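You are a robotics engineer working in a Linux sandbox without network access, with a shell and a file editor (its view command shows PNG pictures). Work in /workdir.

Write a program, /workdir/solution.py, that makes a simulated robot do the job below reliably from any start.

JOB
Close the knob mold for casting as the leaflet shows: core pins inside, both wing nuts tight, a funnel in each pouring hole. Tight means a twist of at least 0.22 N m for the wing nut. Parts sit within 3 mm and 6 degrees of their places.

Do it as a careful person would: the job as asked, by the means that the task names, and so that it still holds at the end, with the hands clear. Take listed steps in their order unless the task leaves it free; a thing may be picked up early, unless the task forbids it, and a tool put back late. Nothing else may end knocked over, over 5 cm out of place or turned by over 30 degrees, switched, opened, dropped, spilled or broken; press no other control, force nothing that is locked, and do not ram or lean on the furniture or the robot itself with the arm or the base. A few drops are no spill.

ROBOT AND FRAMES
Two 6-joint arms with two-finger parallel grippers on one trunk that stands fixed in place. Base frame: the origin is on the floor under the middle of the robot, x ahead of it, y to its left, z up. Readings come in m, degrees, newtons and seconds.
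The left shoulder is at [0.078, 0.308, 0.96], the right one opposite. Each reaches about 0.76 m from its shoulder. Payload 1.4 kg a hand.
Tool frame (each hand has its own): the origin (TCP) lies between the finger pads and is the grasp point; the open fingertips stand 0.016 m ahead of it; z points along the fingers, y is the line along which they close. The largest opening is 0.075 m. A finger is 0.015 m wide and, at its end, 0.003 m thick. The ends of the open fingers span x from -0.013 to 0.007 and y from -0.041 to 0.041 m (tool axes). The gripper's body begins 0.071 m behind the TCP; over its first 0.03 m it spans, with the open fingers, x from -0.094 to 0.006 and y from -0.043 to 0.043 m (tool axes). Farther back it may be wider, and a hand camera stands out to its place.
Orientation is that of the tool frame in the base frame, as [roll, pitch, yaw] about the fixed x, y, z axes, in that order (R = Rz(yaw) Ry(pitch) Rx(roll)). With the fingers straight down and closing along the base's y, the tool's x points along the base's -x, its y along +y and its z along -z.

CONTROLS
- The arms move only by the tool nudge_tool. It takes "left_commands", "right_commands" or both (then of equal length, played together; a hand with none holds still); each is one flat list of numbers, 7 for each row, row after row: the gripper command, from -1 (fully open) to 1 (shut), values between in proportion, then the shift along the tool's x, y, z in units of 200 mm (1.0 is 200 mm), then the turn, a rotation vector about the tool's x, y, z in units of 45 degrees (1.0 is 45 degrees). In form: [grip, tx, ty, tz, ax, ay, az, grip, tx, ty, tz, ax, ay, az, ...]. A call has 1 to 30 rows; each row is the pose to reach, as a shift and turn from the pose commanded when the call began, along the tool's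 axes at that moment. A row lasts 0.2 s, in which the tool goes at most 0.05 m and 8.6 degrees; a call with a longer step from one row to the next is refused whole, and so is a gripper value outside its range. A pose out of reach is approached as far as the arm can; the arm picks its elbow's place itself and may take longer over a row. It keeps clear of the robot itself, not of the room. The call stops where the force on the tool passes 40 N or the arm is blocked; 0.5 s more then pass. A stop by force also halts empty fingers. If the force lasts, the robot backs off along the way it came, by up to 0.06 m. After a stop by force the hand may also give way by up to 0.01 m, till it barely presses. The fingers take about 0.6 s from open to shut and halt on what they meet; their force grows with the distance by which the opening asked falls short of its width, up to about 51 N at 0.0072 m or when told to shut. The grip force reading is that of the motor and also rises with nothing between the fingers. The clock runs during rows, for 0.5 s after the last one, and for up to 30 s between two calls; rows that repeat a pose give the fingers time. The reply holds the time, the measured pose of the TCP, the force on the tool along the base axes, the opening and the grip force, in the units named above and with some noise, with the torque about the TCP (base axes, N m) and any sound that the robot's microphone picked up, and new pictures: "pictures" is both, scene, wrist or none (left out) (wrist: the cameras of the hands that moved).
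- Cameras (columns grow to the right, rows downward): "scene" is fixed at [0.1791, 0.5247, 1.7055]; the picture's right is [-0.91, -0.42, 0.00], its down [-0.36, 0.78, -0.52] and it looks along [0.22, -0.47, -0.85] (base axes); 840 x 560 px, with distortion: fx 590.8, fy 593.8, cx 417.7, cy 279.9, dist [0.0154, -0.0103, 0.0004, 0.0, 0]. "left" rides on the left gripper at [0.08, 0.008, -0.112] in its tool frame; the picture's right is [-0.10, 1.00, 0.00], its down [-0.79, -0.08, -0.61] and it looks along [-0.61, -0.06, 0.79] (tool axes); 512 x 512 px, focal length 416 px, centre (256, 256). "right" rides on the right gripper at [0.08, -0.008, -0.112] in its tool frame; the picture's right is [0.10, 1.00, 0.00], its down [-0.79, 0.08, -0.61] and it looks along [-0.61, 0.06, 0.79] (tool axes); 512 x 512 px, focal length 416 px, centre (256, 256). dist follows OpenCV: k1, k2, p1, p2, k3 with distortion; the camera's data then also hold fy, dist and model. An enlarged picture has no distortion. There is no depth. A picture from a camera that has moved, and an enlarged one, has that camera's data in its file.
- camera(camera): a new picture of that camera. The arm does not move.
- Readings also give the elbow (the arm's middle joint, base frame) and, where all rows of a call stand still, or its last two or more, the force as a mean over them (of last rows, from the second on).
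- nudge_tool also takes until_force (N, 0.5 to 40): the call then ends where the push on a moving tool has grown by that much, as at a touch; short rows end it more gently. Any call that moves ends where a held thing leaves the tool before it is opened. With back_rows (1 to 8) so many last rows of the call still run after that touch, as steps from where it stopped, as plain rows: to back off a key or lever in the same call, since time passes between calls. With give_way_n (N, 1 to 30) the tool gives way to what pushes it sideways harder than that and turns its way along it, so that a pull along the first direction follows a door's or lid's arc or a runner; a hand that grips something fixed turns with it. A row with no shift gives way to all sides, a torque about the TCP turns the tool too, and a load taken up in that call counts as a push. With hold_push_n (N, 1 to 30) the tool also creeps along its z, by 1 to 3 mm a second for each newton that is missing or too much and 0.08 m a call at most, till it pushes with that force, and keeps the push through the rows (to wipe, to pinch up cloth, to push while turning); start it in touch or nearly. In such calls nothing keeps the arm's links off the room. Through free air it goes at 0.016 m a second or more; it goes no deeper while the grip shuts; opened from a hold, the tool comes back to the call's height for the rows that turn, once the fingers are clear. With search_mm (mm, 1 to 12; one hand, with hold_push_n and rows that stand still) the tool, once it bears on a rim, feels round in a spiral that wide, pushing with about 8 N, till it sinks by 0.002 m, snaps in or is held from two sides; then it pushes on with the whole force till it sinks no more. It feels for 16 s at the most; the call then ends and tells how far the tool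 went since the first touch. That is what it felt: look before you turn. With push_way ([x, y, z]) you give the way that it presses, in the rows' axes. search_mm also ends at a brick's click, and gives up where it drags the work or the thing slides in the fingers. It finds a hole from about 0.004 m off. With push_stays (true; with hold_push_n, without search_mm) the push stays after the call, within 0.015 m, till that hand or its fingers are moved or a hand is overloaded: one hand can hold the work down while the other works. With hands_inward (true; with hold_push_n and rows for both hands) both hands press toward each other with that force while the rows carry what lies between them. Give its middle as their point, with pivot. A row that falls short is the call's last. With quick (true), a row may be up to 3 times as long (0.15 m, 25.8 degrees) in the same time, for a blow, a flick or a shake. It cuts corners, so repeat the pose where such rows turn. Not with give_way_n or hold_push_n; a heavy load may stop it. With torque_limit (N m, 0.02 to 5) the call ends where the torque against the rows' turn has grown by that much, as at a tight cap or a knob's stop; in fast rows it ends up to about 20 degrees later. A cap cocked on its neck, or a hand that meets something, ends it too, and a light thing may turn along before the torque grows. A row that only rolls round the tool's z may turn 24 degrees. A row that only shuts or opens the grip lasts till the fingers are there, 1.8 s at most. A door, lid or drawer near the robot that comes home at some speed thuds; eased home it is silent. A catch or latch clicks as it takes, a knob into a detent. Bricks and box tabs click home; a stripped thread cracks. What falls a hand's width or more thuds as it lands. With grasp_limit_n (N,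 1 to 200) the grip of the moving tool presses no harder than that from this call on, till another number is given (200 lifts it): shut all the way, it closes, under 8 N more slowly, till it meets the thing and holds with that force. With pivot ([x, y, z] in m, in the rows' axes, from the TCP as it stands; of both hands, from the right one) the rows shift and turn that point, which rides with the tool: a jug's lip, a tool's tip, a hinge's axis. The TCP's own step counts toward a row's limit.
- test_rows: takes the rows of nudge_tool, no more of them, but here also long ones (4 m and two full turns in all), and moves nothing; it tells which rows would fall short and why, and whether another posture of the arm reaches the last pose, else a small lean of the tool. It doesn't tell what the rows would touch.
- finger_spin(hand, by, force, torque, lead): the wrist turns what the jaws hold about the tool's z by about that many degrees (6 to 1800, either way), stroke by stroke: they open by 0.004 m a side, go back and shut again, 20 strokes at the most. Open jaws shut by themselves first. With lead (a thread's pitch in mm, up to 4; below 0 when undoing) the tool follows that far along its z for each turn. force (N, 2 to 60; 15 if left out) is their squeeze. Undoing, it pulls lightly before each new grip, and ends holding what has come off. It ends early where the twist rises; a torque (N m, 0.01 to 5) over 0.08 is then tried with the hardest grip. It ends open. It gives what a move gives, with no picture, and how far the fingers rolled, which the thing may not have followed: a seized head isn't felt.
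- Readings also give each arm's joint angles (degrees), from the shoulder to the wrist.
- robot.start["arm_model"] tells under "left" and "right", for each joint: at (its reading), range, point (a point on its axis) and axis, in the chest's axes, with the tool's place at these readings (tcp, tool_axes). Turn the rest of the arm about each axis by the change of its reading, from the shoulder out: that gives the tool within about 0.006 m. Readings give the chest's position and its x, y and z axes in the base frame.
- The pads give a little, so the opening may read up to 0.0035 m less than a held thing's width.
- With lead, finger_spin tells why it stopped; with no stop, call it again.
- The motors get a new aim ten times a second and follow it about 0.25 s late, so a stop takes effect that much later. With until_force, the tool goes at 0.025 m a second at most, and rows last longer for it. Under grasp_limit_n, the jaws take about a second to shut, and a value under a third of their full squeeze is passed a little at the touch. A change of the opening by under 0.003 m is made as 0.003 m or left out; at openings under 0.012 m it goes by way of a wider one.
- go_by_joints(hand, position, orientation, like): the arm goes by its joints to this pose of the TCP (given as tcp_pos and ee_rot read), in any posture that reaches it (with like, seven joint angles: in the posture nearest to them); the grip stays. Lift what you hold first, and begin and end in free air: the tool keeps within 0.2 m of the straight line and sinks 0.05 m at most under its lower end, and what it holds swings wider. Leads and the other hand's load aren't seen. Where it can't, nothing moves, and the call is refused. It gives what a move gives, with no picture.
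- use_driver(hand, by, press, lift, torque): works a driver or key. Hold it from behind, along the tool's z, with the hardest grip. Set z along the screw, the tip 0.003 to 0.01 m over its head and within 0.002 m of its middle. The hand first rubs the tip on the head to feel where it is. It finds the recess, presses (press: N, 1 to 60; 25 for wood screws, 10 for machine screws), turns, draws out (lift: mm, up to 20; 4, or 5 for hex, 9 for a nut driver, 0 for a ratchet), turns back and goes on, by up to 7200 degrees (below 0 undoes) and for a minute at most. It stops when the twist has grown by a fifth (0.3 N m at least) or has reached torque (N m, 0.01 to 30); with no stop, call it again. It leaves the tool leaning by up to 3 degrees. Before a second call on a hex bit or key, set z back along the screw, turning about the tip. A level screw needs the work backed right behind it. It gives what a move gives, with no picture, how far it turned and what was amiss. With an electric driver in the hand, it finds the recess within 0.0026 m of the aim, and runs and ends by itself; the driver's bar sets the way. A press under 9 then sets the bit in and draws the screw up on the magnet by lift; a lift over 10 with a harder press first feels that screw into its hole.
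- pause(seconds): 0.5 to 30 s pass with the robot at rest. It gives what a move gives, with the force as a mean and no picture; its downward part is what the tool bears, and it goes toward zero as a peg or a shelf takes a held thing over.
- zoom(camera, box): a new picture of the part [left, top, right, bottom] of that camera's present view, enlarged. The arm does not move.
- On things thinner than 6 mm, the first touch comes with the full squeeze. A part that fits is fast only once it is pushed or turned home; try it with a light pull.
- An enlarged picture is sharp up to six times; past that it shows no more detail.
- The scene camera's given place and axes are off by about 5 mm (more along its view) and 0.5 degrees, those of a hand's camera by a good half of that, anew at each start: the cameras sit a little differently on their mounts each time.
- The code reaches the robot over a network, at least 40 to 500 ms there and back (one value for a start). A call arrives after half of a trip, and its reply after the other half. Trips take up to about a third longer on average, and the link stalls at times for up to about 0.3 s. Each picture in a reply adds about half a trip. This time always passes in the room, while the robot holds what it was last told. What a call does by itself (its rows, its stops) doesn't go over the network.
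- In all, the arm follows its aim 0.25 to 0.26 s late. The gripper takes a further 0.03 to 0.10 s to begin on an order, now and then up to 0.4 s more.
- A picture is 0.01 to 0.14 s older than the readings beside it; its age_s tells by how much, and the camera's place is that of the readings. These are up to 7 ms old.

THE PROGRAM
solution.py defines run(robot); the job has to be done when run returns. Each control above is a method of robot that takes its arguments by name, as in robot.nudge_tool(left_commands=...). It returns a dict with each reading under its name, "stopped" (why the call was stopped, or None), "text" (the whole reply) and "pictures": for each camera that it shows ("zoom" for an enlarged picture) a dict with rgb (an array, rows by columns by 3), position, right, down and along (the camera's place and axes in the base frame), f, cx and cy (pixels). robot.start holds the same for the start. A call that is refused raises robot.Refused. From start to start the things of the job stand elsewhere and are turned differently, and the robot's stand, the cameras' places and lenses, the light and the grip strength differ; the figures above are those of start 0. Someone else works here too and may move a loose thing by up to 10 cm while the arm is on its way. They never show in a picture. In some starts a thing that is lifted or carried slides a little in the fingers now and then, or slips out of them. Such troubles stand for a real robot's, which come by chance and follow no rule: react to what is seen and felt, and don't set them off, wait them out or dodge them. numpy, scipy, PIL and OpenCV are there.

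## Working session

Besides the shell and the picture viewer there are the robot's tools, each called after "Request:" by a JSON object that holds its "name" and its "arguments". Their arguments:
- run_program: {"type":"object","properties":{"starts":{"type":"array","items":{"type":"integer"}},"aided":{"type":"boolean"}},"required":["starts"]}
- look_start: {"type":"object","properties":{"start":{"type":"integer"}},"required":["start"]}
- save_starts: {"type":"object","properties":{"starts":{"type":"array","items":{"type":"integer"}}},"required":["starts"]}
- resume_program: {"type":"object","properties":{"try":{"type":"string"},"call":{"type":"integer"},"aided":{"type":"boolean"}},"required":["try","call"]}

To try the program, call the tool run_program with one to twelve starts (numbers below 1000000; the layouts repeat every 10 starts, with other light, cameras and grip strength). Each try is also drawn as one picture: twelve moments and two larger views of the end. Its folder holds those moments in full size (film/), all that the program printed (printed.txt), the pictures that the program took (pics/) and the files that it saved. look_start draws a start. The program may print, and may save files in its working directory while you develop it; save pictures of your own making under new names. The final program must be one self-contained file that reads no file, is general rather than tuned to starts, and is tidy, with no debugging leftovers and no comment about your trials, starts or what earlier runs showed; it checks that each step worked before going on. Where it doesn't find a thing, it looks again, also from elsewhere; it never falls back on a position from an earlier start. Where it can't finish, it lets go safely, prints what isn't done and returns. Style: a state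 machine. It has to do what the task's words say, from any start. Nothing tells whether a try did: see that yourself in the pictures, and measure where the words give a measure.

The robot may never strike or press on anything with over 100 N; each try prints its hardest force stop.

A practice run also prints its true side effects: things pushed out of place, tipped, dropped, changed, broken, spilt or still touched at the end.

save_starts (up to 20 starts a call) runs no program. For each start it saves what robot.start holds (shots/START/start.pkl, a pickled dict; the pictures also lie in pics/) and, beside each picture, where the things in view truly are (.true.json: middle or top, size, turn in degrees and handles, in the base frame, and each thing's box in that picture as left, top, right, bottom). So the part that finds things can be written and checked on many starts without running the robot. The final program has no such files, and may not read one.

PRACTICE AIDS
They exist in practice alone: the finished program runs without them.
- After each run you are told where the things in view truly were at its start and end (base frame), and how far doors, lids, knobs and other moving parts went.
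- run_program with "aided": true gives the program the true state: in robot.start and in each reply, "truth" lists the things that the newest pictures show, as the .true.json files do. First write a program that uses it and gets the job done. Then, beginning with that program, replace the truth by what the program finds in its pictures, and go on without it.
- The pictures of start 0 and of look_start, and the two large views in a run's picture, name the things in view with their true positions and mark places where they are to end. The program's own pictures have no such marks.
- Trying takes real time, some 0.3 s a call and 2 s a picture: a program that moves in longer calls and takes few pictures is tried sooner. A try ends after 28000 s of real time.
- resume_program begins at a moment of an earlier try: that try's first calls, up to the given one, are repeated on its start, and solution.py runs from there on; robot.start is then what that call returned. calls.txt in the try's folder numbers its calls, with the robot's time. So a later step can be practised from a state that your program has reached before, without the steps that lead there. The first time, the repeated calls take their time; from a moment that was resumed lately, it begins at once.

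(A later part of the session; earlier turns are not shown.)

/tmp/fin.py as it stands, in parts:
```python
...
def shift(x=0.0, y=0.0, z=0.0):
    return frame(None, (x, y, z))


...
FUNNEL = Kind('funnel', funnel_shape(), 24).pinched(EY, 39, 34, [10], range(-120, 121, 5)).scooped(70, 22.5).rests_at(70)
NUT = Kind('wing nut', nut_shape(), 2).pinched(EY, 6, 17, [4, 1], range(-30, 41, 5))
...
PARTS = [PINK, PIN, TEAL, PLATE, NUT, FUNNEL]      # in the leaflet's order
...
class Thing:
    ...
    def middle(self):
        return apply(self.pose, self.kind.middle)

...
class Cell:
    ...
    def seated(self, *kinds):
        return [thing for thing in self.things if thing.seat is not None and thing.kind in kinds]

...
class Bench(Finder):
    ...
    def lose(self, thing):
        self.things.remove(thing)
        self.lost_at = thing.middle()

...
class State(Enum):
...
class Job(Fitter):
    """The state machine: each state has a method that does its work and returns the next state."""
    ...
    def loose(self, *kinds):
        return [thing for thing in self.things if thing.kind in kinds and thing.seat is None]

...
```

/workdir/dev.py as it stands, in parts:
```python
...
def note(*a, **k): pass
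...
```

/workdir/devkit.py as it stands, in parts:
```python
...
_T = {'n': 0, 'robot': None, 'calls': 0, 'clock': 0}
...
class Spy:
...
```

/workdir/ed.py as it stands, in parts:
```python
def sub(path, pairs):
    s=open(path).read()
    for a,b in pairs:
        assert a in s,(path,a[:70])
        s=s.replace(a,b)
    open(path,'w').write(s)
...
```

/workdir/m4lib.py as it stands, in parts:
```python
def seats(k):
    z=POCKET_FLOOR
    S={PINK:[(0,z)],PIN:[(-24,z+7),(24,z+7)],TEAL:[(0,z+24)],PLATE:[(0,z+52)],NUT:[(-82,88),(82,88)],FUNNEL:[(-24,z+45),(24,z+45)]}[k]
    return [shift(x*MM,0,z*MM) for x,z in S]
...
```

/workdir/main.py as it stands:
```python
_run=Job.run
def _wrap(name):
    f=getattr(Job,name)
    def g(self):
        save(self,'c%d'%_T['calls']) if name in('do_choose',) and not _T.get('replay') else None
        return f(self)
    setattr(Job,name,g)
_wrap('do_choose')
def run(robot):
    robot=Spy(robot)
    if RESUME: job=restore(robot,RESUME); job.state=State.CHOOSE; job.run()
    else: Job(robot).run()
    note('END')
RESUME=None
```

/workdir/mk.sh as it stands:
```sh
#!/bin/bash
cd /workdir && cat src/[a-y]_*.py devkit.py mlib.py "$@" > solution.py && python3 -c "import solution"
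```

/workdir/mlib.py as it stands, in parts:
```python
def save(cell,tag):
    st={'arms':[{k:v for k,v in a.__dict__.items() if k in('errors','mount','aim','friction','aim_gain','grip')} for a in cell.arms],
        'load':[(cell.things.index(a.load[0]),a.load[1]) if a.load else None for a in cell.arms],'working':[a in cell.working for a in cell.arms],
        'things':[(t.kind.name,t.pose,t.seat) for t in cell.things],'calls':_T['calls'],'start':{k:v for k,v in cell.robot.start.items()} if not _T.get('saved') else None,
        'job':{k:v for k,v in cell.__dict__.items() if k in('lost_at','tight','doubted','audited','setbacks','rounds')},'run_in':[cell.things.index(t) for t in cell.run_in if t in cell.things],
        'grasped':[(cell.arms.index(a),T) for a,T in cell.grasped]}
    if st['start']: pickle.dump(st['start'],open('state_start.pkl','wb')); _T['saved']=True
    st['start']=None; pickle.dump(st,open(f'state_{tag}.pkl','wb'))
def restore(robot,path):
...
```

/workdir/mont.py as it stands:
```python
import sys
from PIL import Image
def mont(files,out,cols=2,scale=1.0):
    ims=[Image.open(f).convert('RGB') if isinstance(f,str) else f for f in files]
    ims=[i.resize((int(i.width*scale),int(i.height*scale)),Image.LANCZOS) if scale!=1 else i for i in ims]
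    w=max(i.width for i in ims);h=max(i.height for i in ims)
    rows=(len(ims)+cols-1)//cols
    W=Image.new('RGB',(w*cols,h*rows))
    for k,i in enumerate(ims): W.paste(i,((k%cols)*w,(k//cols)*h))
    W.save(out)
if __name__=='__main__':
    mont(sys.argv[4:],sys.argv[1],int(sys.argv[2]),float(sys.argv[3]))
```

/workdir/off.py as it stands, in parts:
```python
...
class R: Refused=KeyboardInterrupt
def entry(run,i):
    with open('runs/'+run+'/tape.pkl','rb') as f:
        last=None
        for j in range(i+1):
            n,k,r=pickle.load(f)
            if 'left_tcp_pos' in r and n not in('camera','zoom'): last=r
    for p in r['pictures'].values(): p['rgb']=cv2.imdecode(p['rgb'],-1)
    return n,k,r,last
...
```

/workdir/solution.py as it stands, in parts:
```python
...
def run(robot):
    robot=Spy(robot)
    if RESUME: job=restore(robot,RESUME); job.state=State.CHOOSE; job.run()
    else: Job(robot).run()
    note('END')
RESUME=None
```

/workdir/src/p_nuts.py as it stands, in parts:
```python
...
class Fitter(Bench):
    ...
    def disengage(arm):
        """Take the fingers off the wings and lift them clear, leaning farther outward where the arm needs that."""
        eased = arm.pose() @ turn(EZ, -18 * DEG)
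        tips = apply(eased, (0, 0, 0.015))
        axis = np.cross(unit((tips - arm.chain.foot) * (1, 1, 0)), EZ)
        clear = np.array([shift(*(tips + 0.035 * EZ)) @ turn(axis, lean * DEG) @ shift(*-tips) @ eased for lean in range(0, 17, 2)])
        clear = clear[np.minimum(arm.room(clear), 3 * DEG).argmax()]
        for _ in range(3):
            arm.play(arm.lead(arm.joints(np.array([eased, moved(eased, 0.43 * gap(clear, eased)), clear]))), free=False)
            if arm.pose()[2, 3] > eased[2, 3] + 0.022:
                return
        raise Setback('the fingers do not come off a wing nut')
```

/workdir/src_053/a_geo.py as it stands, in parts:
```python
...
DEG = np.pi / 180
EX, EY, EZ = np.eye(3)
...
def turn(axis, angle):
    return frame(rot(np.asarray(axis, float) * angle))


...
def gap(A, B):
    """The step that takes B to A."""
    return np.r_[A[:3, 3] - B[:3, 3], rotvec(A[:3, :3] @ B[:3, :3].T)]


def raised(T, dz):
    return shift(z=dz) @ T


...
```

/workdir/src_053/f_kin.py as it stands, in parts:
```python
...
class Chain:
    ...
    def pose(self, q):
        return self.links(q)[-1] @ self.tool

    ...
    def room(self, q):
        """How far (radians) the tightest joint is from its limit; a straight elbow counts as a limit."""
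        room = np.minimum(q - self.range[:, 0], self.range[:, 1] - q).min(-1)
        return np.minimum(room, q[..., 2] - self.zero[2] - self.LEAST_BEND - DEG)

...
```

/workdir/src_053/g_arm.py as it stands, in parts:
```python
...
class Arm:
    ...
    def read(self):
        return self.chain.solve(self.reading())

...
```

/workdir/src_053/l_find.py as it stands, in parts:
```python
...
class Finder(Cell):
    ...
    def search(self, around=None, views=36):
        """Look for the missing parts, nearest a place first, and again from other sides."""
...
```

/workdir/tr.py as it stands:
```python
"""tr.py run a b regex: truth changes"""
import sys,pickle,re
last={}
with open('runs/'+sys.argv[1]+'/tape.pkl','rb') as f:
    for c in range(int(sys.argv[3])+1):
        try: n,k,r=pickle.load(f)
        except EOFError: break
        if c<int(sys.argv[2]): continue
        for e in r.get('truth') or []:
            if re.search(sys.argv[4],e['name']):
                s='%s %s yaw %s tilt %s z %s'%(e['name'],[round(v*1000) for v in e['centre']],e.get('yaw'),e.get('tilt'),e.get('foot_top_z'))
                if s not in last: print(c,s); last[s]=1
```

```bash
cd /workdir; ./mk.sh main.py; cat > sm_.py <<'E'
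from off import *
import glob
for run,calls in (('053_start121',(747,833,863)),('053_start130',(868,904))):
  states=sorted(int(f.split('_c')[-1][:-4]) for f in glob.glob(f'runs/{run}/state_c*.pkl'))
  for c in calls:
    n,k,r,last=entry(run,c)
    rb=R(); rb.start=dict(last)
    job=restore(rb,'runs/%s/state_c%d.pkl'%(run,max(s for s in states if s<c)))
    arm=job.arms[0]
    def play(aims,**k):
        P=arm.pose(np.array(aims)); print([ (gap(p,arm.pose())*np.r_[[1000]*3,[57.3]*3]).round().tolist() for p in P]); raise StopIteration
    arm.play=play; arm.lead=lambda p:p
    print(run,c,'room raised',arm.room(raised(arm.pose()@turn(EZ,-18*DEG),0.035))/DEG, 'now',arm.room(arm.pose())/DEG)
    try: job.disengage(arm)
    except StopIteration: pass
E
python3 sm_.py
```

```text
053_start121 747 room raised -1.0 now 13.54072863362655
[[0.0, 0.0, -0.0, -4.0, 3.0, 17.0], [-0.0, 0.0, 15.0, -5.0, 2.0, 17.0], [-1.0, 1.0, 35.0, -7.0, 0.0, 17.0]]
053_start121 833 room raised -1.0 now 14.200727368010005
[[0.0, 0.0, -0.0, -6.0, 5.0, 16.0], [-0.0, 0.0, 15.0, -7.0, 4.0, 16.0], [-0.0, 0.0, 35.0, -8.0, 3.0, 16.0]]
053_start121 863 room raised -1.0 now 12.823938190652859
[[0.0, 0.0, -0.0, -4.0, 3.0, 17.0], [-0.0, 0.0, 15.0, -5.0, 2.0, 17.0], [-1.0, 1.0, 35.0, -7.0, 0.0, 17.0]]
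053_start130 868 room raised 6.61975712790066 now 12.362337833425196
[[0.0, 0.0, 0.0, -5.0, 4.0, 17.0], [0.0, 0.0, 15.0, -5.0, 4.0, 17.0], [0.0, 0.0, 35.0, -5.0, 4.0, 17.0]]
053_start130 904 room raised 4.868497407598689 now 15.855573293936287
[[0.0, 0.0, 0.0, -6.0, 5.0, 16.0], [0.0, 0.0, 15.0, -6.0, 5.0, 16.0], [0.0, 0.0, 35.0, -6.0, 5.0, 16.0]]
```

```bash
cd /workdir; python3 - <<'E'
from ed import *
sub('src/p_nuts.py',[("""        clear = np.array([shift(*(tips + 0.035 * EZ)) @ turn(axis, lean * DEG) @ shift(*-tips) @ eased for lean in range(0, 17, 2)])
        clear = clear[np.minimum(arm.room(clear), 3 * DEG).argmax()]
        for _ in range(3):
""","""        leaning = np.array([shift(*tips) @ turn(axis, lean * DEG) @ shift(*-tips) @ eased for lean in range(0, 15, 2)])
        for rise in (0.035, 0.045, 0.055):
            clear = raised(leaning[np.minimum(arm.room(raised(leaning, rise)), 9 * DEG).argmax()], rise)
""")])
E
cat > main.py <<'E'
_run=Job.run
def _wrap(name):
    f=getattr(Job,name)
    def g(self):
        save(self,'c%d'%_T['calls']) if name in('do_choose',) and not _T.get('replay') else None
        return f(self)
    setattr(Job,name,g)
_wrap('do_choose')
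def run(robot):
    robot=Spy(robot)
    if RESUME and robot.start['clock']>100:
        job=restore(robot,RESUME); job.state=State.CHOOSE
        PARTS[-2:]=[FUNNEL,NUT]
        job.tight=True
        for n in job.seated(NUT): job.run_in.add(n); job.spells[n]=1
        job.lose([t for t in job.loose(FUNNEL) if t.middle()[1]>-0.23][0])
        old=Job.do_choose
        def ch(self):
            if self.seated(FUNNEL): return State.FINISH
            for t in self.loose(FUNNEL):
                if t.middle()[1]<-0.25 and t.middle()[0]<0.38: t.kind=OTHER
            return old(self)
        import copy
        OTHER=copy.copy(FUNNEL); FUNNEL.seats=FUNNEL.seats[:1]
        for t in job.loose(FUNNEL): t.kind=OTHER
        Job.do_choose=ch
        job.run()
    else: Job(robot).run()
    note('END')
RESUME='/workdir/runs/053_start130/state_c584.pkl'
E
./mk.sh main.py; python3 sm_.py | cut -c1-200; python3 final.py /tmp/fin.py; awk -F'[][ ]' '$2>=578 && $2<=586' runs/053_start130/log.txt | cut -c1-120
```

```text
053_start121 747 room raised -1.0 now 13.54072863362655
[[0.0, 0.0, -0.0, -4.0, 3.0, 17.0], [-0.0, 0.0, 15.0, -5.0, 2.0, 17.0], [-1.0, 1.0, 35.0, -7.0, 0.0, 17.0]]
053_start121 833 room raised -1.0 now 14.200727368010005
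[[0.0, 0.0, -0.0, -6.0, 5.0, 16.0], [-0.0, 0.0, 15.0, -7.0, 4.0, 16.0], [-1.0, 1.0, 34.0, -9.0, 2.0, 16.0]]
053_start121 863 room raised -1.0 now 12.823938190652859
[[0.0, 0.0, -0.0, -4.0, 3.0, 17.0], [-1.0, 0.0, 15.0, -6.0, 1.0, 17.0], [-1.0, 1.0, 34.0, -8.0, -1.0, 17.0]]
053_start130 868 room raised 6.61975712790066 now 12.362337833425196
[[0.0, 0.0, 0.0, -5.0, 4.0, 17.0], [-0.0, 0.0, 15.0, -6.0, 4.0, 17.0], [-0.0, 0.0, 35.0, -7.0, 3.0, 17.0]]
053_start130 904 room raised 4.868497407598689 now 15.855573293936287
[[0.0, 0.0, 0.0, -6.0, 5.0, 16.0], [-0.0, 0.0, 15.0, -6.0, 4.0, 16.0], [-0.0, 0.0, 35.0, -7.0, 4.0, 16.0]]
2624 lines
[578 1001s] down [-0.1 0.2 0.5 0.1 0.2 -0.1] [4.0, 1.2, 3.0]
[579 1002s] seat [-0.5 0.2 0. 0.1 0.1 -0. ] [5.2, 2.7, 6.6]
[584 1005s] PLACED wing nut 1 0.713 202 [-0.4 0.1 -0.6 0.3 0.1 -0.9]
[584 1005s] colour wing nut 0
[584 1005s] >> CHOOSE
[584 1005s] >> SCREW
[586 1010s] mold 0.859 637 [2.9 -0.6 0.6 0.5 -0.7 0. ]
```

Request:
{"name": "resume_program", "arguments": {"try": "053_start130", "call": 584, "aided": true}}

```text
start 130: the program ran to its end; ended at 1251 s after 135 calls; force stops 0; side effects: none; picture: runs/054_start130/film.png
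truly, at the start (base frame, m): pink mold half middle [0.387, -0.032, 0.765], turned -30.0 degrees; teal mold half middle [0.666, 0.273, 0.765], turned 137.0 degrees; clamp plate middle [0.635, -0.155, 0.766], turned -90.0 degrees; core pin middle [0.377, 0.13, 0.766], turned -135.0 degrees; small funnel middle [0.414, -0.204, 0.773], turned 139.0 degrees; core pin middle [0.623, 0.017, 0.766], turned -171.0 degrees; small funnel middle [0.368, -0.277, 0.762], turned 20.0 degrees; wing nut middle [0.401, 0.058, 0.759], turned 171.0 degrees; wing nut middle [0.572, 0.176, 0.759], turned 177.0 degrees; clamp base middle [0.525, 0.035, 0.795], turned -90.0 degrees; mold project board middle [0.535, 0.035, 0.755], turned -90.0 degrees
truly, at the end (base frame, m): pink mold half middle [0.525, 0.034, 0.78], turned -90.0 degrees; teal mold half middle [0.525, 0.034, 0.804], turned 90.0 degrees; clamp plate middle [0.526, 0.035, 0.823], turned -90.0 degrees; small funnel middle [0.526, 0.011, 0.833], turned -29.0 degrees; small funnel middle [0.368, -0.277, 0.762], turned 20.0 degrees; wing nut middle [0.525, -0.047, 0.847], turned 0.0 degrees; wing nut middle [0.526, 0.117, 0.843], turned 98.0 degrees
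The mold is closed: core pins inside, both wing nuts tight, a funnel in each pouring hole.
```

```bash
cd /workdir; grep -v 'colour\|unrest\|] mold\|>>' runs/054_start130/log.txt | cut -c1-130 | head -50; python3 tr.py 054_start130 0 135 'funnel' | cut -c1-70 | head -24
```

```text
[587 1011s] try funnel 0.901 1 180
[587 1011s] examine [481.0, -161.0, 751.0] True funnel
[587 1011s] found [('nnel', 473, -165, 772, 180)]
[587 1011s] plan funnel right 12.2 False w 0.01 lean put 40 part tilt 100
[589 1024s] spot funnel 0.829 185 [2.8 1.4 1.7 -0.9 -0.1 0.7]
[589 1024s] approach [2.8 1.1 1.7 -0.9 -0.1 0. ] lean 40.3
[592 1028s] straddle False [-0.5 0.2 0.1 -0.1 0.2 0. ] [-0.2, 0.4, 0.0]
[593 1030s] closed 0.0084 51.0 [-0.5 0.1 -0.6 -0.1 -0. 0.1]
[598 1040s] relay 0 [0.8 -0.8 0.3 -0.3 -0. -0.3] [-3.4, -2.9, 3.8]
[602 1043s] spot funnel 0.868 284 [-4. 6.8 -18.6 -67.9 63. -9.1]
[602 1043s] settle 0.868 0.864 [0. -0.1 -0.2 -0. -0. 0. ]
[602 1043s] plan funnel right 1.89 True w 0.034 lean put 34.4 part tilt 0.565
[605 1057s] spot funnel 0.84 296 [-1.8 -0.3 -1.9 1.7 -0.3 0.2]
[605 1057s] settle 0.84 0.84 [0. -0. -0. -0. -0. -0.]
[605 1057s] approach [-1.7 -0.5 -2.4 1.1 0.7 -0.2] lean 34.8
[609 1062s] straddle False [-1.6 0.3 5.3 -0.1 0.9 -0.5] [-4.0, 0.8, 5.1]
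[609 1062s] SETBACK TAKE the fingers did not get to the funnel
[610 1064s] plan funnel right 2.05 True w 0.034 lean put 39.8 part tilt 0.565
[613 1072s] spot funnel 1 217 [1. 2.3 -0.1 0. -1.2 0.5]
[613 1072s] settle 1 1 [0. 0. 0. 0. 0. -0.]
[613 1072s] approach [1. 2.4 0.1 -0.5 -0.3 0.1] lean 29.2
[616 1076s] straddle False [-0.6 -0.6 -1.2 -0.2 0.1 0.2] [3.1, -0.3, -1.9]
[617 1077s] closed 0.0323 50.6 [-0. -0.7 -0.1 -0.2 -0.2 0.1]
[619 1079s] load 0.911 158 2.39 [-2.1 0.7 -2.7 -0.5 -2.7 -0.5]
[626 1089s] hover [1. 0.3 21.4 0.2 -0.2 -0.1]
[629 1093s] hover [-1.3 -1.4 18.3 -0.4 0.4 -0.1]
[632 1096s] hover [0.6 -1.4 17.4 -0.2 0. -0.1]
[633 1100s] down [0.9 0.3 15. -0.1 -0.7 0.2] [-3.9, -3.0, 3.6]
[635 1100s] seen [1.2 1.4 16.9 -0.2 -0.8 0.2]
[636 1103s] slid [3.3 -0.8 16.8 -0.4 -1.9 -0.3] [0.5, 3.5, 5.2]
[638 1103s] seen [2.1 -0.9 17.1 -0.4 -2. -0.3]
[639 1106s] slid [2.2 -1.1 17.3 -0.7 -1.7 -0.4] [-3.0, -3.9, 2.6]
[641 1106s] seen [2.1 -1.2 17.3 -0.7 -1.7 -0.4]
[644 1109s] hover [1.1 -0.4 20.8 0.2 0.2 -0.1]
[645 1113s] down [-1.5 1.2 10.5 0.1 0. 0. ] [1.6, 0.0, 0.5]
[646 1114s] seat [-0.1 0. 6.2 -0.5 -0.9 -0. ] [-1.3, 0.3, 5.9]
[651 1117s] PLACED funnel 1 0.513 189 [-0.5 2.3 2.1 -3.5 4.4 0. ]
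[654 1123s] PLACED funnel 2 0.542 414 [-2.7 2.2 2.6 -3.6 7.8 -0. ]
[657 1132s] PLACED funnel 3 0.378 665 [-2. 2.3 3.1 -5.4 4.1 0. ]
[660 1139s] PLACED funnel 4 0.353 933 [2.2 2.4 1.9 -3.4 1.2 0. ]
[660 1139s] SETBACK INSERT the funnel did not stay in its place
[665 1150s] examine [511.0, -31.0, 846.0] True None
[666 1150s] examine [527.0, -31.0, 858.0] True None
[667 1150s] examine [495.0, -29.0, 858.0] True None
[668 1150s] examine [487.0, -5.0, 818.0] True None
[669 1150s] try funnel 1 1 11.6
[669 1150s] examine [506.0, 27.0, 828.0] True funnel
[669 1150s] found [('nnel', 507, 26, 842, 12)]
[669 1150s] plan funnel left 0.604 True w 0.034 lean put 20.1 part tilt 0.122
[673 1180s] spot funnel 0.979 259 [3.2 -2.8 -0.7 0.3 -0.5 -1. ]
0 small funnel [487, -178, 773] yaw -2.0 tilt 180 z [0.751, 0.796]
0 small funnel [368, -277, 762] yaw 20.0 tilt 0 z [0.74, 0.785]
9 small funnel [487, -178, 774] yaw -2.0 tilt 179 z [0.751, 0.796]
10 small funnel [485, -178, 823] yaw -2.0 tilt 179 z [0.801, 0.846]
11 small funnel [485, -178, 823] yaw -2.0 tilt 180 z [0.801, 0.846]
12 small funnel [426, -132, 800] yaw -161.0 tilt 100 z [0.773, 0.828]
13 small funnel [426, -130, 778] yaw -160.0 tilt 100 z [0.751, 0.806]
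14 small funnel [426, -130, 771] yaw -160.0 tilt 100 z [0.743, 0.798]
15 small funnel [426, -130, 771] yaw -160.0 tilt 99 z [0.744, 0.798]
16 small funnel [422, -122, 763] yaw -131.0 tilt 69 z [0.733, 0.794]
33 small funnel [422, -122, 764] yaw -131.0 tilt 69 z [0.734, 0.795]
34 small funnel [422, -122, 813] yaw -131.0 tilt 69 z [0.782, 0.843]
36 small funnel [528, 12, 893] yaw -75.0 tilt 3 z [0.869, 0.916]
37 small funnel [529, 9, 881] yaw -76.0 tilt 3 z [0.857, 0.904]
40 small funnel [528, 11, 855] yaw -75.0 tilt 4 z [0.831, 0.879]
43 small funnel [526, 10, 852] yaw -76.0 tilt 3 z [0.828, 0.875]
46 small funnel [528, 10, 852] yaw -76.0 tilt 4 z [0.828, 0.876]
47 small funnel [528, 10, 851] yaw -76.0 tilt 3 z [0.827, 0.874]
49 small funnel [528, 12, 850] yaw -75.0 tilt 4 z [0.826, 0.874]
50 small funnel [528, 12, 850] yaw -75.0 tilt 4 z [0.826, 0.875]
52 small funnel [528, 12, 850] yaw -75.0 tilt 5 z [0.826, 0.875]
55 small funnel [528, 12, 850] yaw -76.0 tilt 5 z [0.826, 0.875]
58 small funnel [528, 10, 854] yaw -75.0 tilt 3 z [0.83, 0.878]
61 small funnel [526, 12, 844] yaw -75.0 tilt 3 z [0.82, 0.868]
```

```bash
cd /workdir; grep -v 'colour\|unrest\|] mold\|>>' runs/054_start130/log.txt | cut -c1-130 | sed -n 51,90p; python3 tr.py 054_start130 61 135 'funnel' | cut -c1-70 | sed -n 1,12p; python3 mont.py v/a.png 3 0.6 runs/054_start130/t0651*placed* runs/054_start130/t0654*placed* runs/054_start130/t0644*look*
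```

```text
[673 1180s] approach [3. -2.8 -0.8 0.1 -0.6 -0. ] lean 17.2
[677 1185s] straddle False [0. 0.5 1.7 0.1 -0. 0.1] [2.7, -1.0, -0.1]
[678 1186s] closed 0.0323 50.7 [0.1 0.3 1.7 0. -0. 0.2]
[680 1187s] load 0.954 226 1.14 [-0.1 -1.8 -0.8 2.3 -0.5 -0.9]
[687 1197s] hover [-0.8 2.5 17.2 0.6 0.8 0. ]
[690 1200s] hover [-0.3 0.8 19.1 -0.1 0.3 0.1]
[691 1204s] down [4.7 -4. 16.9 -0.9 -1.3 -0. ] [7.0, -5.7, 4.0]
[693 1204s] seen [5.7 -4.5 17.9 -1. -1.4 -0. ]
[694 1207s] slid [6.2 -4.1 15.6 -1.1 -1.6 -0.1] [1.3, -0.4, 0.8]
[696 1207s] seen [6.6 -4.8 17.9 -1.1 -1.7 -0.1]
[697 1210s] slid [6.7 -3.2 17.5 -1.1 -1.8 0.1] [-4.9, 2.9, 1.9]
[699 1210s] seen [6.3 -4.3 18.2 -1.1 -2. 0.1]
[702 1214s] hover [-0.2 1.5 15.8 -0.1 0.3 0. ]
[703 1218s] down [-1.1 0. 5.9 0.2 0.3 -0. ] [6.3, -3.3, 1.5]
[704 1220s] seat [-1.3 -0.3 -0.7 -0. -0.1 0. ] [5.5, -2.6, 3.1]
[711 1225s] PLACED funnel 1 0.932 256 [-1.8 -0.6 2.5 0.2 1. -0. ]
[716 1240s] PLACED funnel 2 0.814 479 [-1.6 -0.9 2.3 -0.4 1.1 0. ]
[719 1251s] END
61 small funnel [526, 12, 844] yaw -75.0 tilt 3 z [0.82, 0.868]
61 small funnel [368, -277, 762] yaw 20.0 tilt 0 z [0.74, 0.785]
62 small funnel [526, 12, 840] yaw -75.0 tilt 4 z [0.816, 0.865]
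64 small funnel [524, 10, 840] yaw -76.0 tilt 12 z [0.813, 0.866]
94 small funnel [524, 10, 840] yaw -76.0 tilt 9 z [0.814, 0.866]
95 small funnel [524, 11, 894] yaw -76.0 tilt 10 z [0.868, 0.92]
97 small funnel [518, 12, 888] yaw -30.0 tilt 0 z [0.866, 0.911]
98 small funnel [524, 16, 882] yaw -29.0 tilt 1 z [0.859, 0.904]
99 small funnel [522, 17, 879] yaw -29.0 tilt 0 z [0.856, 0.901]
100 small funnel [522, 17, 878] yaw -29.0 tilt 0 z [0.856, 0.901]
101 small funnel [527, 13, 850] yaw -29.0 tilt 0 z [0.827, 0.872]
102 small funnel [527, 13, 849] yaw -29.0 tilt 0 z [0.827, 0.872]
```

```bash
cd /workdir; python3 - <<'E'
import re,glob,collections
res=collections.defaultdict(list)
for f in sorted(glob.glob('runs/05[0-3]_*/log.txt')+glob.glob('runs/049_*/log.txt')):
    L=open(f).read().split('\n')
    for i,l in enumerate(L):
        m=re.search(r'\] seat \[(.*?)\]',l)
        if m:
            z=float(m.group(1).split()[2])
            nxt=next((x for x in L[i:] if 'PLACED' in x),'')
            kind=re.search(r'PLACED (\D+) ',nxt); kind=kind and kind.group(1)
            out=next((x for x in L[i:] if '>> CHOOSE' in x or 'SETBACK' in x),'')
            res[kind].append((z,'SETBACK' in out))
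for k,v in res.items():
    v.sort(); print(k,len(v),'top:',[(z,'X' if s else '') for z,s in v[-9:]],'fails',[z for z,s in v if s])
E
```

```text
pink mold half 43 top: [(-0.1, ''), (-0.1, ''), (-0.1, ''), (-0.1, ''), (-0.0, ''), (0.1, ''), (0.2, ''), (0.5, ''), (2.2, '')] fails [-0.8]
core pin 84 top: [(0.0, ''), (-0.0, ''), (0.1, ''), (0.1, ''), (0.2, ''), (0.4, ''), (0.4, ''), (0.8, ''), (1.4, '')] fails []
teal mold half 41 top: [(0.8, ''), (1.0, ''), (1.0, ''), (1.0, ''), (1.1, ''), (1.1, ''), (1.2, ''), (1.4, ''), (1.5, '')] fails []
clamp plate 42 top: [(7.7, ''), (7.7, ''), (8.2, ''), (8.5, ''), (8.6, ''), (8.7, ''), (8.9, ''), (9.2, 'X'), (9.3, '')] fails [9.2]
wing nut 81 top: [(0.6, ''), (0.7, ''), (0.7, ''), (0.7, ''), (0.8, ''), (0.8, ''), (0.9, ''), (0.9, ''), (1.0, '')] fails []
funnel 77 top: [(2.7, ''), (3.5, ''), (3.9, ''), (3.9, ''), (4.2, ''), (4.4, ''), (4.7, ''), (4.8, ''), (5.1, '')] fails []
```

```bash
cd /workdir; python3 - <<'E'
s=open('main.py').read()
a=s.index('    if RESUME and'); b=s.index('    else: Job(robot)')
s=s[:a]+"    if RESUME: job=restore(robot,RESUME); job.state=State.CHOOSE; job.run()\n"+s[b:]
s=s[:s.index("RESUME='")]+"RESUME=None\n"
open('main.py','w').write(s)
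E
./mk.sh main.py; tail -8 solution.py; cp -r src src_055; rm -rf runs/04[0-7]_*/tape.pkl
```

```text
    setattr(Job,name,g)
_wrap('do_choose')
def run(robot):
    robot=Spy(robot)
    if RESUME: job=restore(robot,RESUME); job.state=State.CHOOSE; job.run()
    else: Job(robot).run()
    note('END')
RESUME=None
```

Request:
{"name": "run_program", "arguments": {"starts": [140,141,142,143,144,145,146,147,148,149,150,152], "aided": true}}

```text
start 140: the program ran to its end; ended at 1858 s after 1048 calls; force stops 0; side effects: none; picture: runs/055_start140/film.png
truly, at the start (base frame, m): pink mold half middle [0.387, -0.032, 0.765], turned -30.0 degrees; teal mold half middle [0.666, 0.273, 0.765], turned 137.0 degrees; clamp plate middle [0.635, -0.155, 0.766], turned -90.0 degrees; core pin middle [0.377, 0.13, 0.766], turned -135.0 degrees; small funnel middle [0.414, -0.204, 0.773], turned 139.0 degrees; core pin middle [0.623, 0.017, 0.766], turned -171.0 degrees; small funnel middle [0.368, -0.277, 0.762], turned 20.0 degrees; wing nut middle [0.401, 0.058, 0.759], turned 171.0 degrees; wing nut middle [0.572, 0.176, 0.759], turned 177.0 degrees; clamp base middle [0.525, 0.035, 0.795], turned -90.0 degrees; mold project board middle [0.535, 0.035, 0.755], turned -90.0 degrees
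truly, at the end (base frame, m): pink mold half middle [0.525, 0.037, 0.78], turned -90.0 degrees; teal mold half middle [0.525, 0.037, 0.804], turned 90.0 degrees; clamp plate middle [0.525, 0.038, 0.823], turned -90.0 degrees; small funnel middle [0.526, 0.014, 0.833], turned -144.0 degrees; core pin middle [0.526, 0.013, 0.789], turned -138.0 degrees; small funnel middle [0.526, 0.062, 0.833], turned 170.0 degrees; wing nut middle [0.525, 0.119, 0.839], turned -142.0 degrees; wing nut middle [0.525, -0.045, 0.839], turned -83.0 degrees
The mold is closed: core pins inside, both wing nuts tight, a funnel in each pouring hole.

start 141: the program ran to its end; ended at 2889 s after 1225 calls; force stops 0; side effects: none; picture: runs/055_start141/film.png
truly, at the start (base frame, m): pink mold half middle [0.404, 0.001, 0.765], turned 25.0 degrees; teal mold half middle [0.665, 0.045, 0.765], turned -144.0 degrees; clamp plate middle [0.635, -0.155, 0.766], turned -90.0 degrees; core pin middle [0.643, 0.129, 0.766], turned 165.0 degrees; small funnel middle [0.363, -0.295, 0.762], turned 123.0 degrees; core pin middle [0.56, 0.239, 0.766], turned -106.0 degrees; small funnel middle [0.538, -0.286, 0.773], turned -127.0 degrees; wing nut middle [0.402, -0.235, 0.759], turned -90.0 degrees; wing nut middle [0.384, 0.093, 0.759], turned -4.0 degrees; clamp base middle [0.525, 0.035, 0.795], turned -90.0 degrees; mold project board middle [0.535, 0.035, 0.755], turned -90.0 degrees
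truly, at the end (base frame, m): pink mold half middle [0.506, 0.031, 0.78], turned -103.0 degrees; teal mold half middle [0.506, 0.031, 0.804], turned 77.0 degrees; clamp plate middle [0.506, 0.032, 0.823], turned -103.0 degrees; core pin middle [0.501, 0.008, 0.789], turned 88.0 degrees; small funnel middle [0.512, 0.055, 0.833], turned 155.0 degrees; small funnel middle [0.501, 0.008, 0.833], turned -20.0 degrees; wing nut middle [0.525, 0.111, 0.839], turned 62.0 degrees; wing nut middle [0.487, -0.049, 0.839], turned 46.0 degrees
The mold is closed: core pins inside, both wing nuts tight, a funnel in each pouring hole.

start 142: the program ran to its end; ended at 2041 s after 1045 calls; force stops 0; side effects: none; picture: runs/055_start142/film.png
truly, at the start (base frame, m): pink mold half middle [0.411, 0.344, 0.765], turned 24.0 degrees; teal mold half middle [0.641, 0.076, 0.765], turned -86.0 degrees; clamp plate middle [0.635, -0.105, 0.766], turned -90.0 degrees; core pin middle [0.507, 0.29, 0.766], turned -55.0 degrees; small funnel middle [0.363, 0.1, 0.762], turned 158.0 degrees; core pin middle [0.383, -0.014, 0.766], turned -57.0 degrees; small funnel middle [0.568, -0.176, 0.773], turned -63.0 degrees; wing nut middle [0.389, -0.072, 0.759], turned -121.0 degrees; wing nut middle [0.38, -0.139, 0.759], turned -114.0 degrees; clamp base middle [0.525, 0.085, 0.795], turned -90.0 degrees; mold project board middle [0.535, 0.085, 0.755], turned -90.0 degrees
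truly, at the end (base frame, m): pink mold half middle [0.524, 0.085, 0.78], turned -90.0 degrees; teal mold half middle [0.525, 0.084, 0.804], turned -90.0 degrees; clamp plate middle [0.524, 0.085, 0.823], turned -90.0 degrees; core pin middle [0.525, 0.061, 0.789], turned -56.0 degrees; small funnel middle [0.525, 0.108, 0.833], turned -53.0 degrees; small funnel middle [0.524, 0.06, 0.833], turned -3.0 degrees; wing nut middle [0.524, 0.002, 0.839], turned 146.0 degrees; wing nut middle [0.524, 0.166, 0.839], turned 60.0 degrees
The mold is closed: core pins inside, both wing nuts tight, a funnel in each pouring hole.

start 143: the program ran to its end; ended at 1435 s after 765 calls; force stops 0; side effects: none; picture: runs/055_start143/film.png
truly, at the start (base frame, m): pink mold half middle [0.308, 0.387, 0.765], turned -128.0 degrees; teal mold half middle [0.496, 0.318, 0.765], turned 50.0 degrees; clamp plate middle [0.535, -0.105, 0.766], turned -90.0 degrees; core pin middle [0.315, 0.077, 0.766], turned -64.0 degrees; small funnel middle [0.472, -0.176, 0.773], turned 168.0 degrees; core pin middle [0.309, 0.018, 0.766], turned 14.0 degrees; small funnel middle [0.332, -0.265, 0.752], turned -27.0 degrees; wing nut middle [0.323, 0.154, 0.759], turned -154.0 degrees; wing nut middle [0.61, 0.069, 0.751], turned -59.0 degrees; clamp base middle [0.425, 0.085, 0.795], turned -90.0 degrees; mold project board middle [0.435, 0.085, 0.755], turned -90.0 degrees
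truly, at the end (base frame, m): pink mold half middle [0.425, 0.086, 0.78], turned 90.0 degrees; teal mold half middle [0.426, 0.086, 0.804], turned -90.0 degrees; clamp plate middle [0.425, 0.086, 0.823], turned -91.0 degrees; core pin middle [0.425, 0.11, 0.789], turned -155.0 degrees; small funnel middle [0.425, 0.062, 0.833], turned 162.0 degrees; core pin middle [0.425, 0.062, 0.789], turned 11.0 degrees; small funnel middle [0.426, 0.111, 0.833], turned 165.0 degrees; wing nut middle [0.425, 0.167, 0.839], turned -65.0 degrees; wing nut middle [0.424, 0.003, 0.839], turned 156.0 degrees; green t-shirt middle [0.615, -0.424, 0.775], its own corners (two of the hem, then the upper outer ends) [[0.572, -0.424, 0.745], [0.615, -0.44, 0.745], [0.664, -0.504, 0.745], [0.604, -0.318, 0.747]], the middle of its top edge [0.666, -0.399, 0.745], 20% lying open; shirt basket middle [0.62, -0.42, 0.765], turned -90.0 degrees
The mold is closed: core pins inside, both wing nuts tight, a funnel in each pouring hole.

start 144: the program ran to its end; ended at 2020 s after 915 calls; force stops 0; side effects: none; picture: runs/055_start144/film.png
truly, at the start (base frame, m): pink mold half middle [0.508, 0.24, 0.765], turned 98.0 degrees; teal mold half middle [0.631, 0.214, 0.765], turned -88.0 degrees; clamp plate middle [0.585, -0.155, 0.766], turned -90.0 degrees; core pin middle [0.557, 0.33, 0.766], turned 19.0 degrees; small funnel middle [0.38, -0.288, 0.773], turned -21.0 degrees; core pin middle [0.419, 0.311, 0.766], turned -153.0 degrees; small funnel middle [0.394, -0.028, 0.773], turned -61.0 degrees; wing nut middle [0.344, 0.047, 0.759], turned 87.0 degrees; wing nut middle [0.57, 0.003, 0.759], turned -41.0 degrees; clamp base middle [0.475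, 0.035, 0.795], turned -90.0 degrees; mold project board middle [0.485, 0.035, 0.755], turned -90.0 degrees
truly, at the end (base frame, m): pink mold half middle [0.473, 0.034, 0.78], turned 88.0 degrees; teal mold half middle [0.473, 0.034, 0.804], turned -92.0 degrees; clamp plate middle [0.473, 0.034, 0.823], turned -92.0 degrees; core pin middle [0.474, 0.058, 0.789], turned 77.0 degrees; small funnel middle [0.472, 0.01, 0.833], turned 156.0 degrees; core pin middle [0.472, 0.01, 0.789], turned 144.0 degrees; small funnel middle [0.474, 0.058, 0.833], turned -19.0 degrees; wing nut middle [0.475, 0.116, 0.839], turned -90.0 degrees; wing nut middle [0.47, -0.048, 0.839], turned 116.0 degrees
The mold is closed: core pins inside, both wing nuts tight, a funnel in each pouring hole.

start 145: the program ran to its end; ended at 1981 s after 915 calls; force stops 0; side effects: none; picture: runs/055_start145/film.png
truly, at the start (base frame, m): pink mold half middle [0.388, 0.114, 0.765], turned -1.0 degrees; teal mold half middle [0.455, 0.315, 0.765], turned -128.0 degrees; clamp plate middle [0.635, -0.155, 0.766], turned -90.0 degrees; core pin middle [0.396, -0.068, 0.766], turned 49.0 degrees; small funnel middle [0.394, -0.245, 0.773], turned -17.0 degrees; core pin middle [0.406, -0.031, 0.766], turned -24.0 degrees; small funnel middle [0.439, 0.032, 0.773], turned -125.0 degrees; wing nut middle [0.648, -0.023, 0.759], turned 28.0 degrees; wing nut middle [0.365, 0.028, 0.751], turned -24.0 degrees; clamp base middle [0.525, 0.035, 0.795], turned -90.0 degrees; mold project board middle [0.535, 0.035, 0.755], turned -90.0 degrees
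truly, at the end (base frame, m): pink mold half middle [0.525, 0.035, 0.78], turned -91.0 degrees; teal mold half middle [0.525, 0.035, 0.804], turned 89.0 degrees; clamp plate middle [0.526, 0.036, 0.823], turned -91.0 degrees; small funnel middle [0.525, 0.012, 0.833], turned 28.0 degrees; small funnel middle [0.526, 0.059, 0.833], turned 144.0 degrees; wing nut middle [0.527, 0.117, 0.839], turned 65.0 degrees; wing nut middle [0.524, -0.047, 0.839], turned -74.0 degrees
The mold is closed: core pins inside, both wing nuts tight, a funnel in each pouring hole.

start 146: the program ran to its end; ended at 1408 s after 669 calls; force stops 0; side effects: none; picture: runs/055_start146/film.png
truly, at the start (base frame, m): pink mold half middle [0.458, 0.388, 0.765], turned 126.0 degrees; teal mold half middle [0.573, 0.245, 0.765], turned 73.0 degrees; clamp plate middle [0.535, -0.005, 0.766], turned -90.0 degrees; core pin middle [0.53, 0.483, 0.766], turned 121.0 degrees; small funnel middle [0.444, -0.063, 0.773], turned 97.0 degrees; core pin middle [0.454, 0.501, 0.766], turned 146.0 degrees; small funnel middle [0.41, -0.135, 0.773], turned -103.0 degrees; wing nut middle [0.329, 0.154, 0.759], turned -79.0 degrees; wing nut middle [0.267, 0.209, 0.75], turned 25.0 degrees; clamp base middle [0.425, 0.185, 0.795], turned -90.0 degrees; mold project board middle [0.435, 0.185, 0.755], turned -90.0 degrees
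truly, at the end (base frame, m): pink mold half middle [0.425, 0.185, 0.78], turned 89.0 degrees; teal mold half middle [0.425, 0.185, 0.804], turned 89.0 degrees; clamp plate middle [0.425, 0.184, 0.823], turned -91.0 degrees; core pin middle [0.425, 0.161, 0.789], turned -89.0 degrees; small funnel middle [0.425, 0.16, 0.833], turned -24.0 degrees; core pin middle [0.426, 0.209, 0.789], turned 100.0 degrees; small funnel middle [0.426, 0.208, 0.833], turned 17.0 degrees; wing nut middle [0.424, 0.103, 0.839], turned -61.0 degrees; wing nut middle [0.426, 0.267, 0.839], turned -60.0 degrees; clamp base middle [0.425, 0.185, 0.795], turned -91.0 degrees; green t-shirt middle [0.615, -0.324, 0.775], its own corners (two of the hem, then the upper outer ends) [[0.572, -0.324, 0.745], [0.615, -0.34, 0.745], [0.664, -0.404, 0.745], [0.604, -0.218, 0.747]], the middle of its top edge [0.665, -0.299, 0.745], 20% lying open; mold project board middle [0.435, 0.185, 0.755], turned -90.0 degrees; shirt basket middle [0.62, -0.32, 0.765], turned -90.0 degrees
The mold is closed: core pins inside, both wing nuts tight, a funnel in each pouring hole.

start 147: the program ran to its end; ended at 1576 s after 726 calls; force stops 0; side effects: none; picture: runs/055_start147/film.png
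truly, at the start (base frame, m): pink mold half middle [0.245, 0.315, 0.765], turned 51.0 degrees; teal mold half middle [0.507, 0.372, 0.765], turned -13.0 degrees; clamp plate middle [0.485, -0.105, 0.766], turned -90.0 degrees; core pin middle [0.417, 0.311, 0.766], turned -25.0 degrees; small funnel middle [0.387, -0.221, 0.773], turned -106.0 degrees; core pin middle [0.242, 0.13, 0.766], turned -57.0 degrees; small funnel middle [0.216, 0.028, 0.762], turned 160.0 degrees; wing nut middle [0.304, -0.131, 0.759], turned -162.0 degrees; wing nut middle [0.271, 0.084, 0.759], turned -11.0 degrees; clamp base middle [0.375, 0.085, 0.795], turned -90.0 degrees; mold project board middle [0.385, 0.085, 0.755], turned -90.0 degrees; mold leaflet middle [0.691, -0.016, 0.873], turned -82.0 degrees
truly, at the end (base frame, m): pink mold half middle [0.375, 0.086, 0.78], turned -90.0 degrees; teal mold half middle [0.375, 0.086, 0.804], turned -90.0 degrees; clamp plate middle [0.374, 0.087, 0.823], turned -91.0 degrees; core pin middle [0.375, 0.063, 0.789], turned -127.0 degrees; small funnel middle [0.374, 0.063, 0.833], turned 136.0 degrees; core pin middle [0.375, 0.11, 0.789], turned -99.0 degrees; small funnel middle [0.374, 0.11, 0.833], turned -121.0 degrees; wing nut middle [0.374, 0.168, 0.839], turned 111.0 degrees; wing nut middle [0.374, 0.004, 0.839], turned -42.0 degrees; green t-shirt middle [0.565, -0.424, 0.775], its own corners (two of the hem, then the upper outer ends) [[0.522, -0.424, 0.745], [0.565, -0.44, 0.745], [0.614, -0.504, 0.745], [0.554, -0.318, 0.747]], the middle of its top edge [0.616, -0.399, 0.745], 20% lying open; purple t-shirt middle [0.574, 0.594, 0.775], its own corners (two of the hem, then the upper outer ends) [[0.618, 0.594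, 0.745], [0.575, 0.61, 0.745], [0.526, 0.674, 0.745], [0.585, 0.488, 0.747]], the middle of its top edge [0.524, 0.57, 0.745], 20% lying open; shirt basket middle [0.57, -0.42, 0.765], turned -90.0 degrees; shirt basket middle [0.57, 0.59, 0.765], turned -90.0 degrees; clamp base middle [0.374, 0.086, 0.795], turned -90.0 degrees; mold project board middle [0.385, 0.085, 0.755], turned -90.0 degrees
The mold is closed: core pins inside, both wing nuts tight, a funnel in each pouring hole.

start 148: the program ran to its end; ended at 1342 s after 724 calls; force stops 0; side effects: none; picture: runs/055_start148/film.png
truly, at the start (base frame, m): pink mold half middle [0.284, 0.476, 0.765], turned -120.0 degrees; teal mold half middle [0.425, 0.409, 0.765], turned 177.0 degrees; clamp plate middle [0.485, -0.005, 0.766], turned -90.0 degrees; core pin middle [0.574, 0.347, 0.746], turned 89.0 degrees; small funnel middle [0.552, 0.012, 0.762], turned 79.0 degrees; core pin middle [0.467, 0.223, 0.766], turned -44.0 degrees; small funnel middle [0.553, -0.075, 0.762], turned -5.0 degrees; wing nut middle [0.336, 0.002, 0.759], turned 61.0 degrees; wing nut middle [0.419, -0.05, 0.759], turned -9.0 degrees; clamp base middle [0.375, 0.185, 0.795], turned -90.0 degrees; mold project board middle [0.385, 0.185, 0.755], turned -90.0 degrees; mold leaflet middle [0.693, 0.238, 0.873], turned -91.0 degrees; green t-shirt middle [0.565, -0.324, 0.775], its own corners (two of the hem, then the upper outer ends) [[0.522, -0.324, 0.745], [0.565, -0.34, 0.745], [0.614, -0.404, 0.745], [0.554, -0.218, 0.747]], the middle of its top edge [0.616, -0.299, 0.745], 20% lying open
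truly, at the end (base frame, m): pink mold half middle [0.375, 0.185, 0.78], turned -91.0 degrees; teal mold half middle [0.375, 0.186, 0.804], turned 89.0 degrees; clamp plate middle [0.375, 0.186, 0.823], turned -91.0 degrees; core pin middle [0.376, 0.209, 0.789], turned 106.0 degrees; small funnel middle [0.376, 0.21, 0.833], turned 63.0 degrees; core pin middle [0.375, 0.162, 0.789], turned -120.0 degrees; small funnel middle [0.375, 0.162, 0.833], turned 68.0 degrees; wing nut middle [0.375, 0.267, 0.839], turned 126.0 degrees; wing nut middle [0.374, 0.103, 0.839], turned -77.0 degrees; green t-shirt middle [0.565, -0.324, 0.775], its own corners (two of the hem, then the upper outer ends) [[0.522, -0.324, 0.745], [0.565, -0.34, 0.745], [0.614, -0.404, 0.745], [0.554, -0.218, 0.747]], the middle of its top edge [0.616, -0.299, 0.745], 20% lying open; clamp base middle [0.375, 0.185, 0.795], turned -90.0 degrees; shirt basket middle [0.57, -0.32, 0.765], turned -90.0 degrees; mold project board middle [0.385, 0.185, 0.755], turned -90.0 degrees
The mold is closed: core pins inside, both wing nuts tight, a funnel in each pouring hole.

start 149: the program ran to its end; ended at 1756 s after 857 calls; force stops 0; side effects: none; picture: runs/055_start149/film.png
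truly, at the start (base frame, m): pink mold half middle [0.416, 0.362, 0.765], turned -178.0 degrees; teal mold half middle [0.568, 0.155, 0.765], turned 90.0 degrees; clamp plate middle [0.535, -0.155, 0.766], turned -90.0 degrees; core pin middle [0.504, -0.031, 0.766], turned 89.0 degrees; small funnel middle [0.385, -0.13, 0.773], turned -165.0 degrees; core pin middle [0.507, 0.148, 0.766], turned -50.0 degrees; small funnel middle [0.249, -0.256, 0.752], turned 93.0 degrees; wing nut middle [0.437, -0.122, 0.759], turned -98.0 degrees; wing nut middle [0.341, 0.008, 0.759], turned 31.0 degrees; clamp base middle [0.425, 0.035, 0.795], turned -90.0 degrees; mold project board middle [0.435, 0.035, 0.755], turned -90.0 degrees; mold leaflet middle [0.721, 0.12, 0.873], turned -92.0 degrees
truly, at the end (base frame, m): pink mold half middle [0.413, 0.033, 0.78], turned 81.0 degrees; teal mold half middle [0.413, 0.034, 0.804], turned -99.0 degrees; clamp plate middle [0.412, 0.034, 0.823], turned -99.0 degrees; core pin middle [0.416, 0.057, 0.789], turned -52.0 degrees; small funnel middle [0.409, 0.011, 0.833], turned -24.0 degrees; core pin middle [0.409, 0.01, 0.789], turned 116.0 degrees; small funnel middle [0.416, 0.058, 0.833], turned -143.0 degrees; wing nut middle [0.4, -0.048, 0.839], turned 43.0 degrees; wing nut middle [0.425, 0.114, 0.839], turned -76.0 degrees; green t-shirt middle [0.616, -0.474, 0.775], its own corners (two of the hem, then the upper outer ends) [[0.572, -0.474, 0.745], [0.615, -0.49, 0.745], [0.664, -0.554, 0.745], [0.605, -0.368, 0.747]], the middle of its top edge [0.666, -0.449, 0.745], 20% lying open; purple t-shirt middle [0.625, 0.544, 0.775], its own corners (two of the hem, then the upper outer ends) [[0.668, 0.544,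 0.745], [0.625, 0.56, 0.745], [0.576, 0.624, 0.745], [0.635, 0.438, 0.747]], the middle of its top edge [0.574, 0.52, 0.745], 20% lying open; shirt basket middle [0.62, 0.54, 0.765], turned -90.0 degrees; shirt basket middle [0.62, -0.47, 0.765], turned -90.0 degrees
The mold is closed: core pins inside, both wing nuts tight, a funnel in each pouring hole.

start 150: the program ran to its end; ended at 1998 s after 989 calls; force stops 1, the hardest at 40 N; side effects: none; picture: runs/055_start150/film.png
truly, at the start (base frame, m): pink mold half middle [0.387, -0.032, 0.765], turned -30.0 degrees; teal mold half middle [0.666, 0.273, 0.765], turned 137.0 degrees; clamp plate middle [0.635, -0.155, 0.766], turned -90.0 degrees; core pin middle [0.377, 0.13, 0.766], turned -135.0 degrees; small funnel middle [0.414, -0.204, 0.773], turned 139.0 degrees; core pin middle [0.623, 0.017, 0.766], turned -171.0 degrees; small funnel middle [0.368, -0.277, 0.762], turned 20.0 degrees; wing nut middle [0.401, 0.058, 0.759], turned 171.0 degrees; wing nut middle [0.572, 0.176, 0.759], turned 177.0 degrees; clamp base middle [0.525, 0.035, 0.795], turned -90.0 degrees; mold project board middle [0.535, 0.035, 0.755], turned -90.0 degrees
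truly, at the end (base frame, m): pink mold half middle [0.52, 0.029, 0.78], turned -94.0 degrees; teal mold half middle [0.52, 0.029, 0.804], turned 86.0 degrees; clamp plate middle [0.521, 0.029, 0.823], turned -94.0 degrees; core pin middle [0.522, 0.053, 0.789], turned 88.0 degrees; small funnel middle [0.519, 0.005, 0.833], turned -177.0 degrees; core pin middle [0.519, 0.005, 0.789], turned -158.0 degrees; small funnel middle [0.523, 0.053, 0.833], turned 47.0 degrees; wing nut middle [0.526, 0.111, 0.839], turned 111.0 degrees; wing nut middle [0.514, -0.053, 0.839], turned 83.0 degrees
The mold is closed: core pins inside, both wing nuts tight, a funnel in each pouring hole.

start 152: the program ran to its end; ended at 2691 s after 1232 calls; force stops 0; side effects: none; picture: runs/055_start152/film.png
truly, at the start (base frame, m): pink mold half middle [0.411, 0.344, 0.765], turned 24.0 degrees; teal mold half middle [0.641, 0.076, 0.765], turned -86.0 degrees; clamp plate middle [0.635, -0.105, 0.766], turned -90.0 degrees; core pin middle [0.507, 0.29, 0.766], turned -55.0 degrees; small funnel middle [0.363, 0.1, 0.762], turned 158.0 degrees; core pin middle [0.383, -0.014, 0.766], turned -57.0 degrees; small funnel middle [0.568, -0.176, 0.773], turned -63.0 degrees; wing nut middle [0.389, -0.072, 0.759], turned -121.0 degrees; wing nut middle [0.38, -0.139, 0.759], turned -114.0 degrees; clamp base middle [0.525, 0.085, 0.795], turned -90.0 degrees; mold project board middle [0.535, 0.085, 0.755], turned -90.0 degrees
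truly, at the end (base frame, m): pink mold half middle [0.525, 0.086, 0.78], turned -91.0 degrees; teal mold half middle [0.526, 0.086, 0.804], turned -90.0 degrees; clamp plate middle [0.526, 0.086, 0.823], turned -90.0 degrees; core pin middle [0.525, 0.062, 0.789], turned -73.0 degrees; small funnel middle [0.526, 0.11, 0.833], turned -52.0 degrees; core pin middle [0.526, 0.11, 0.789], turned 1.0 degrees; small funnel middle [0.526, 0.062, 0.833], turned -20.0 degrees; wing nut middle [0.525, 0.004, 0.839], turned -47.0 degrees; wing nut middle [0.526, 0.168, 0.839], turned -120.0 degrees
The mold is closed: core pins inside, both wing nuts tight, a funnel in each pouring hole.
```

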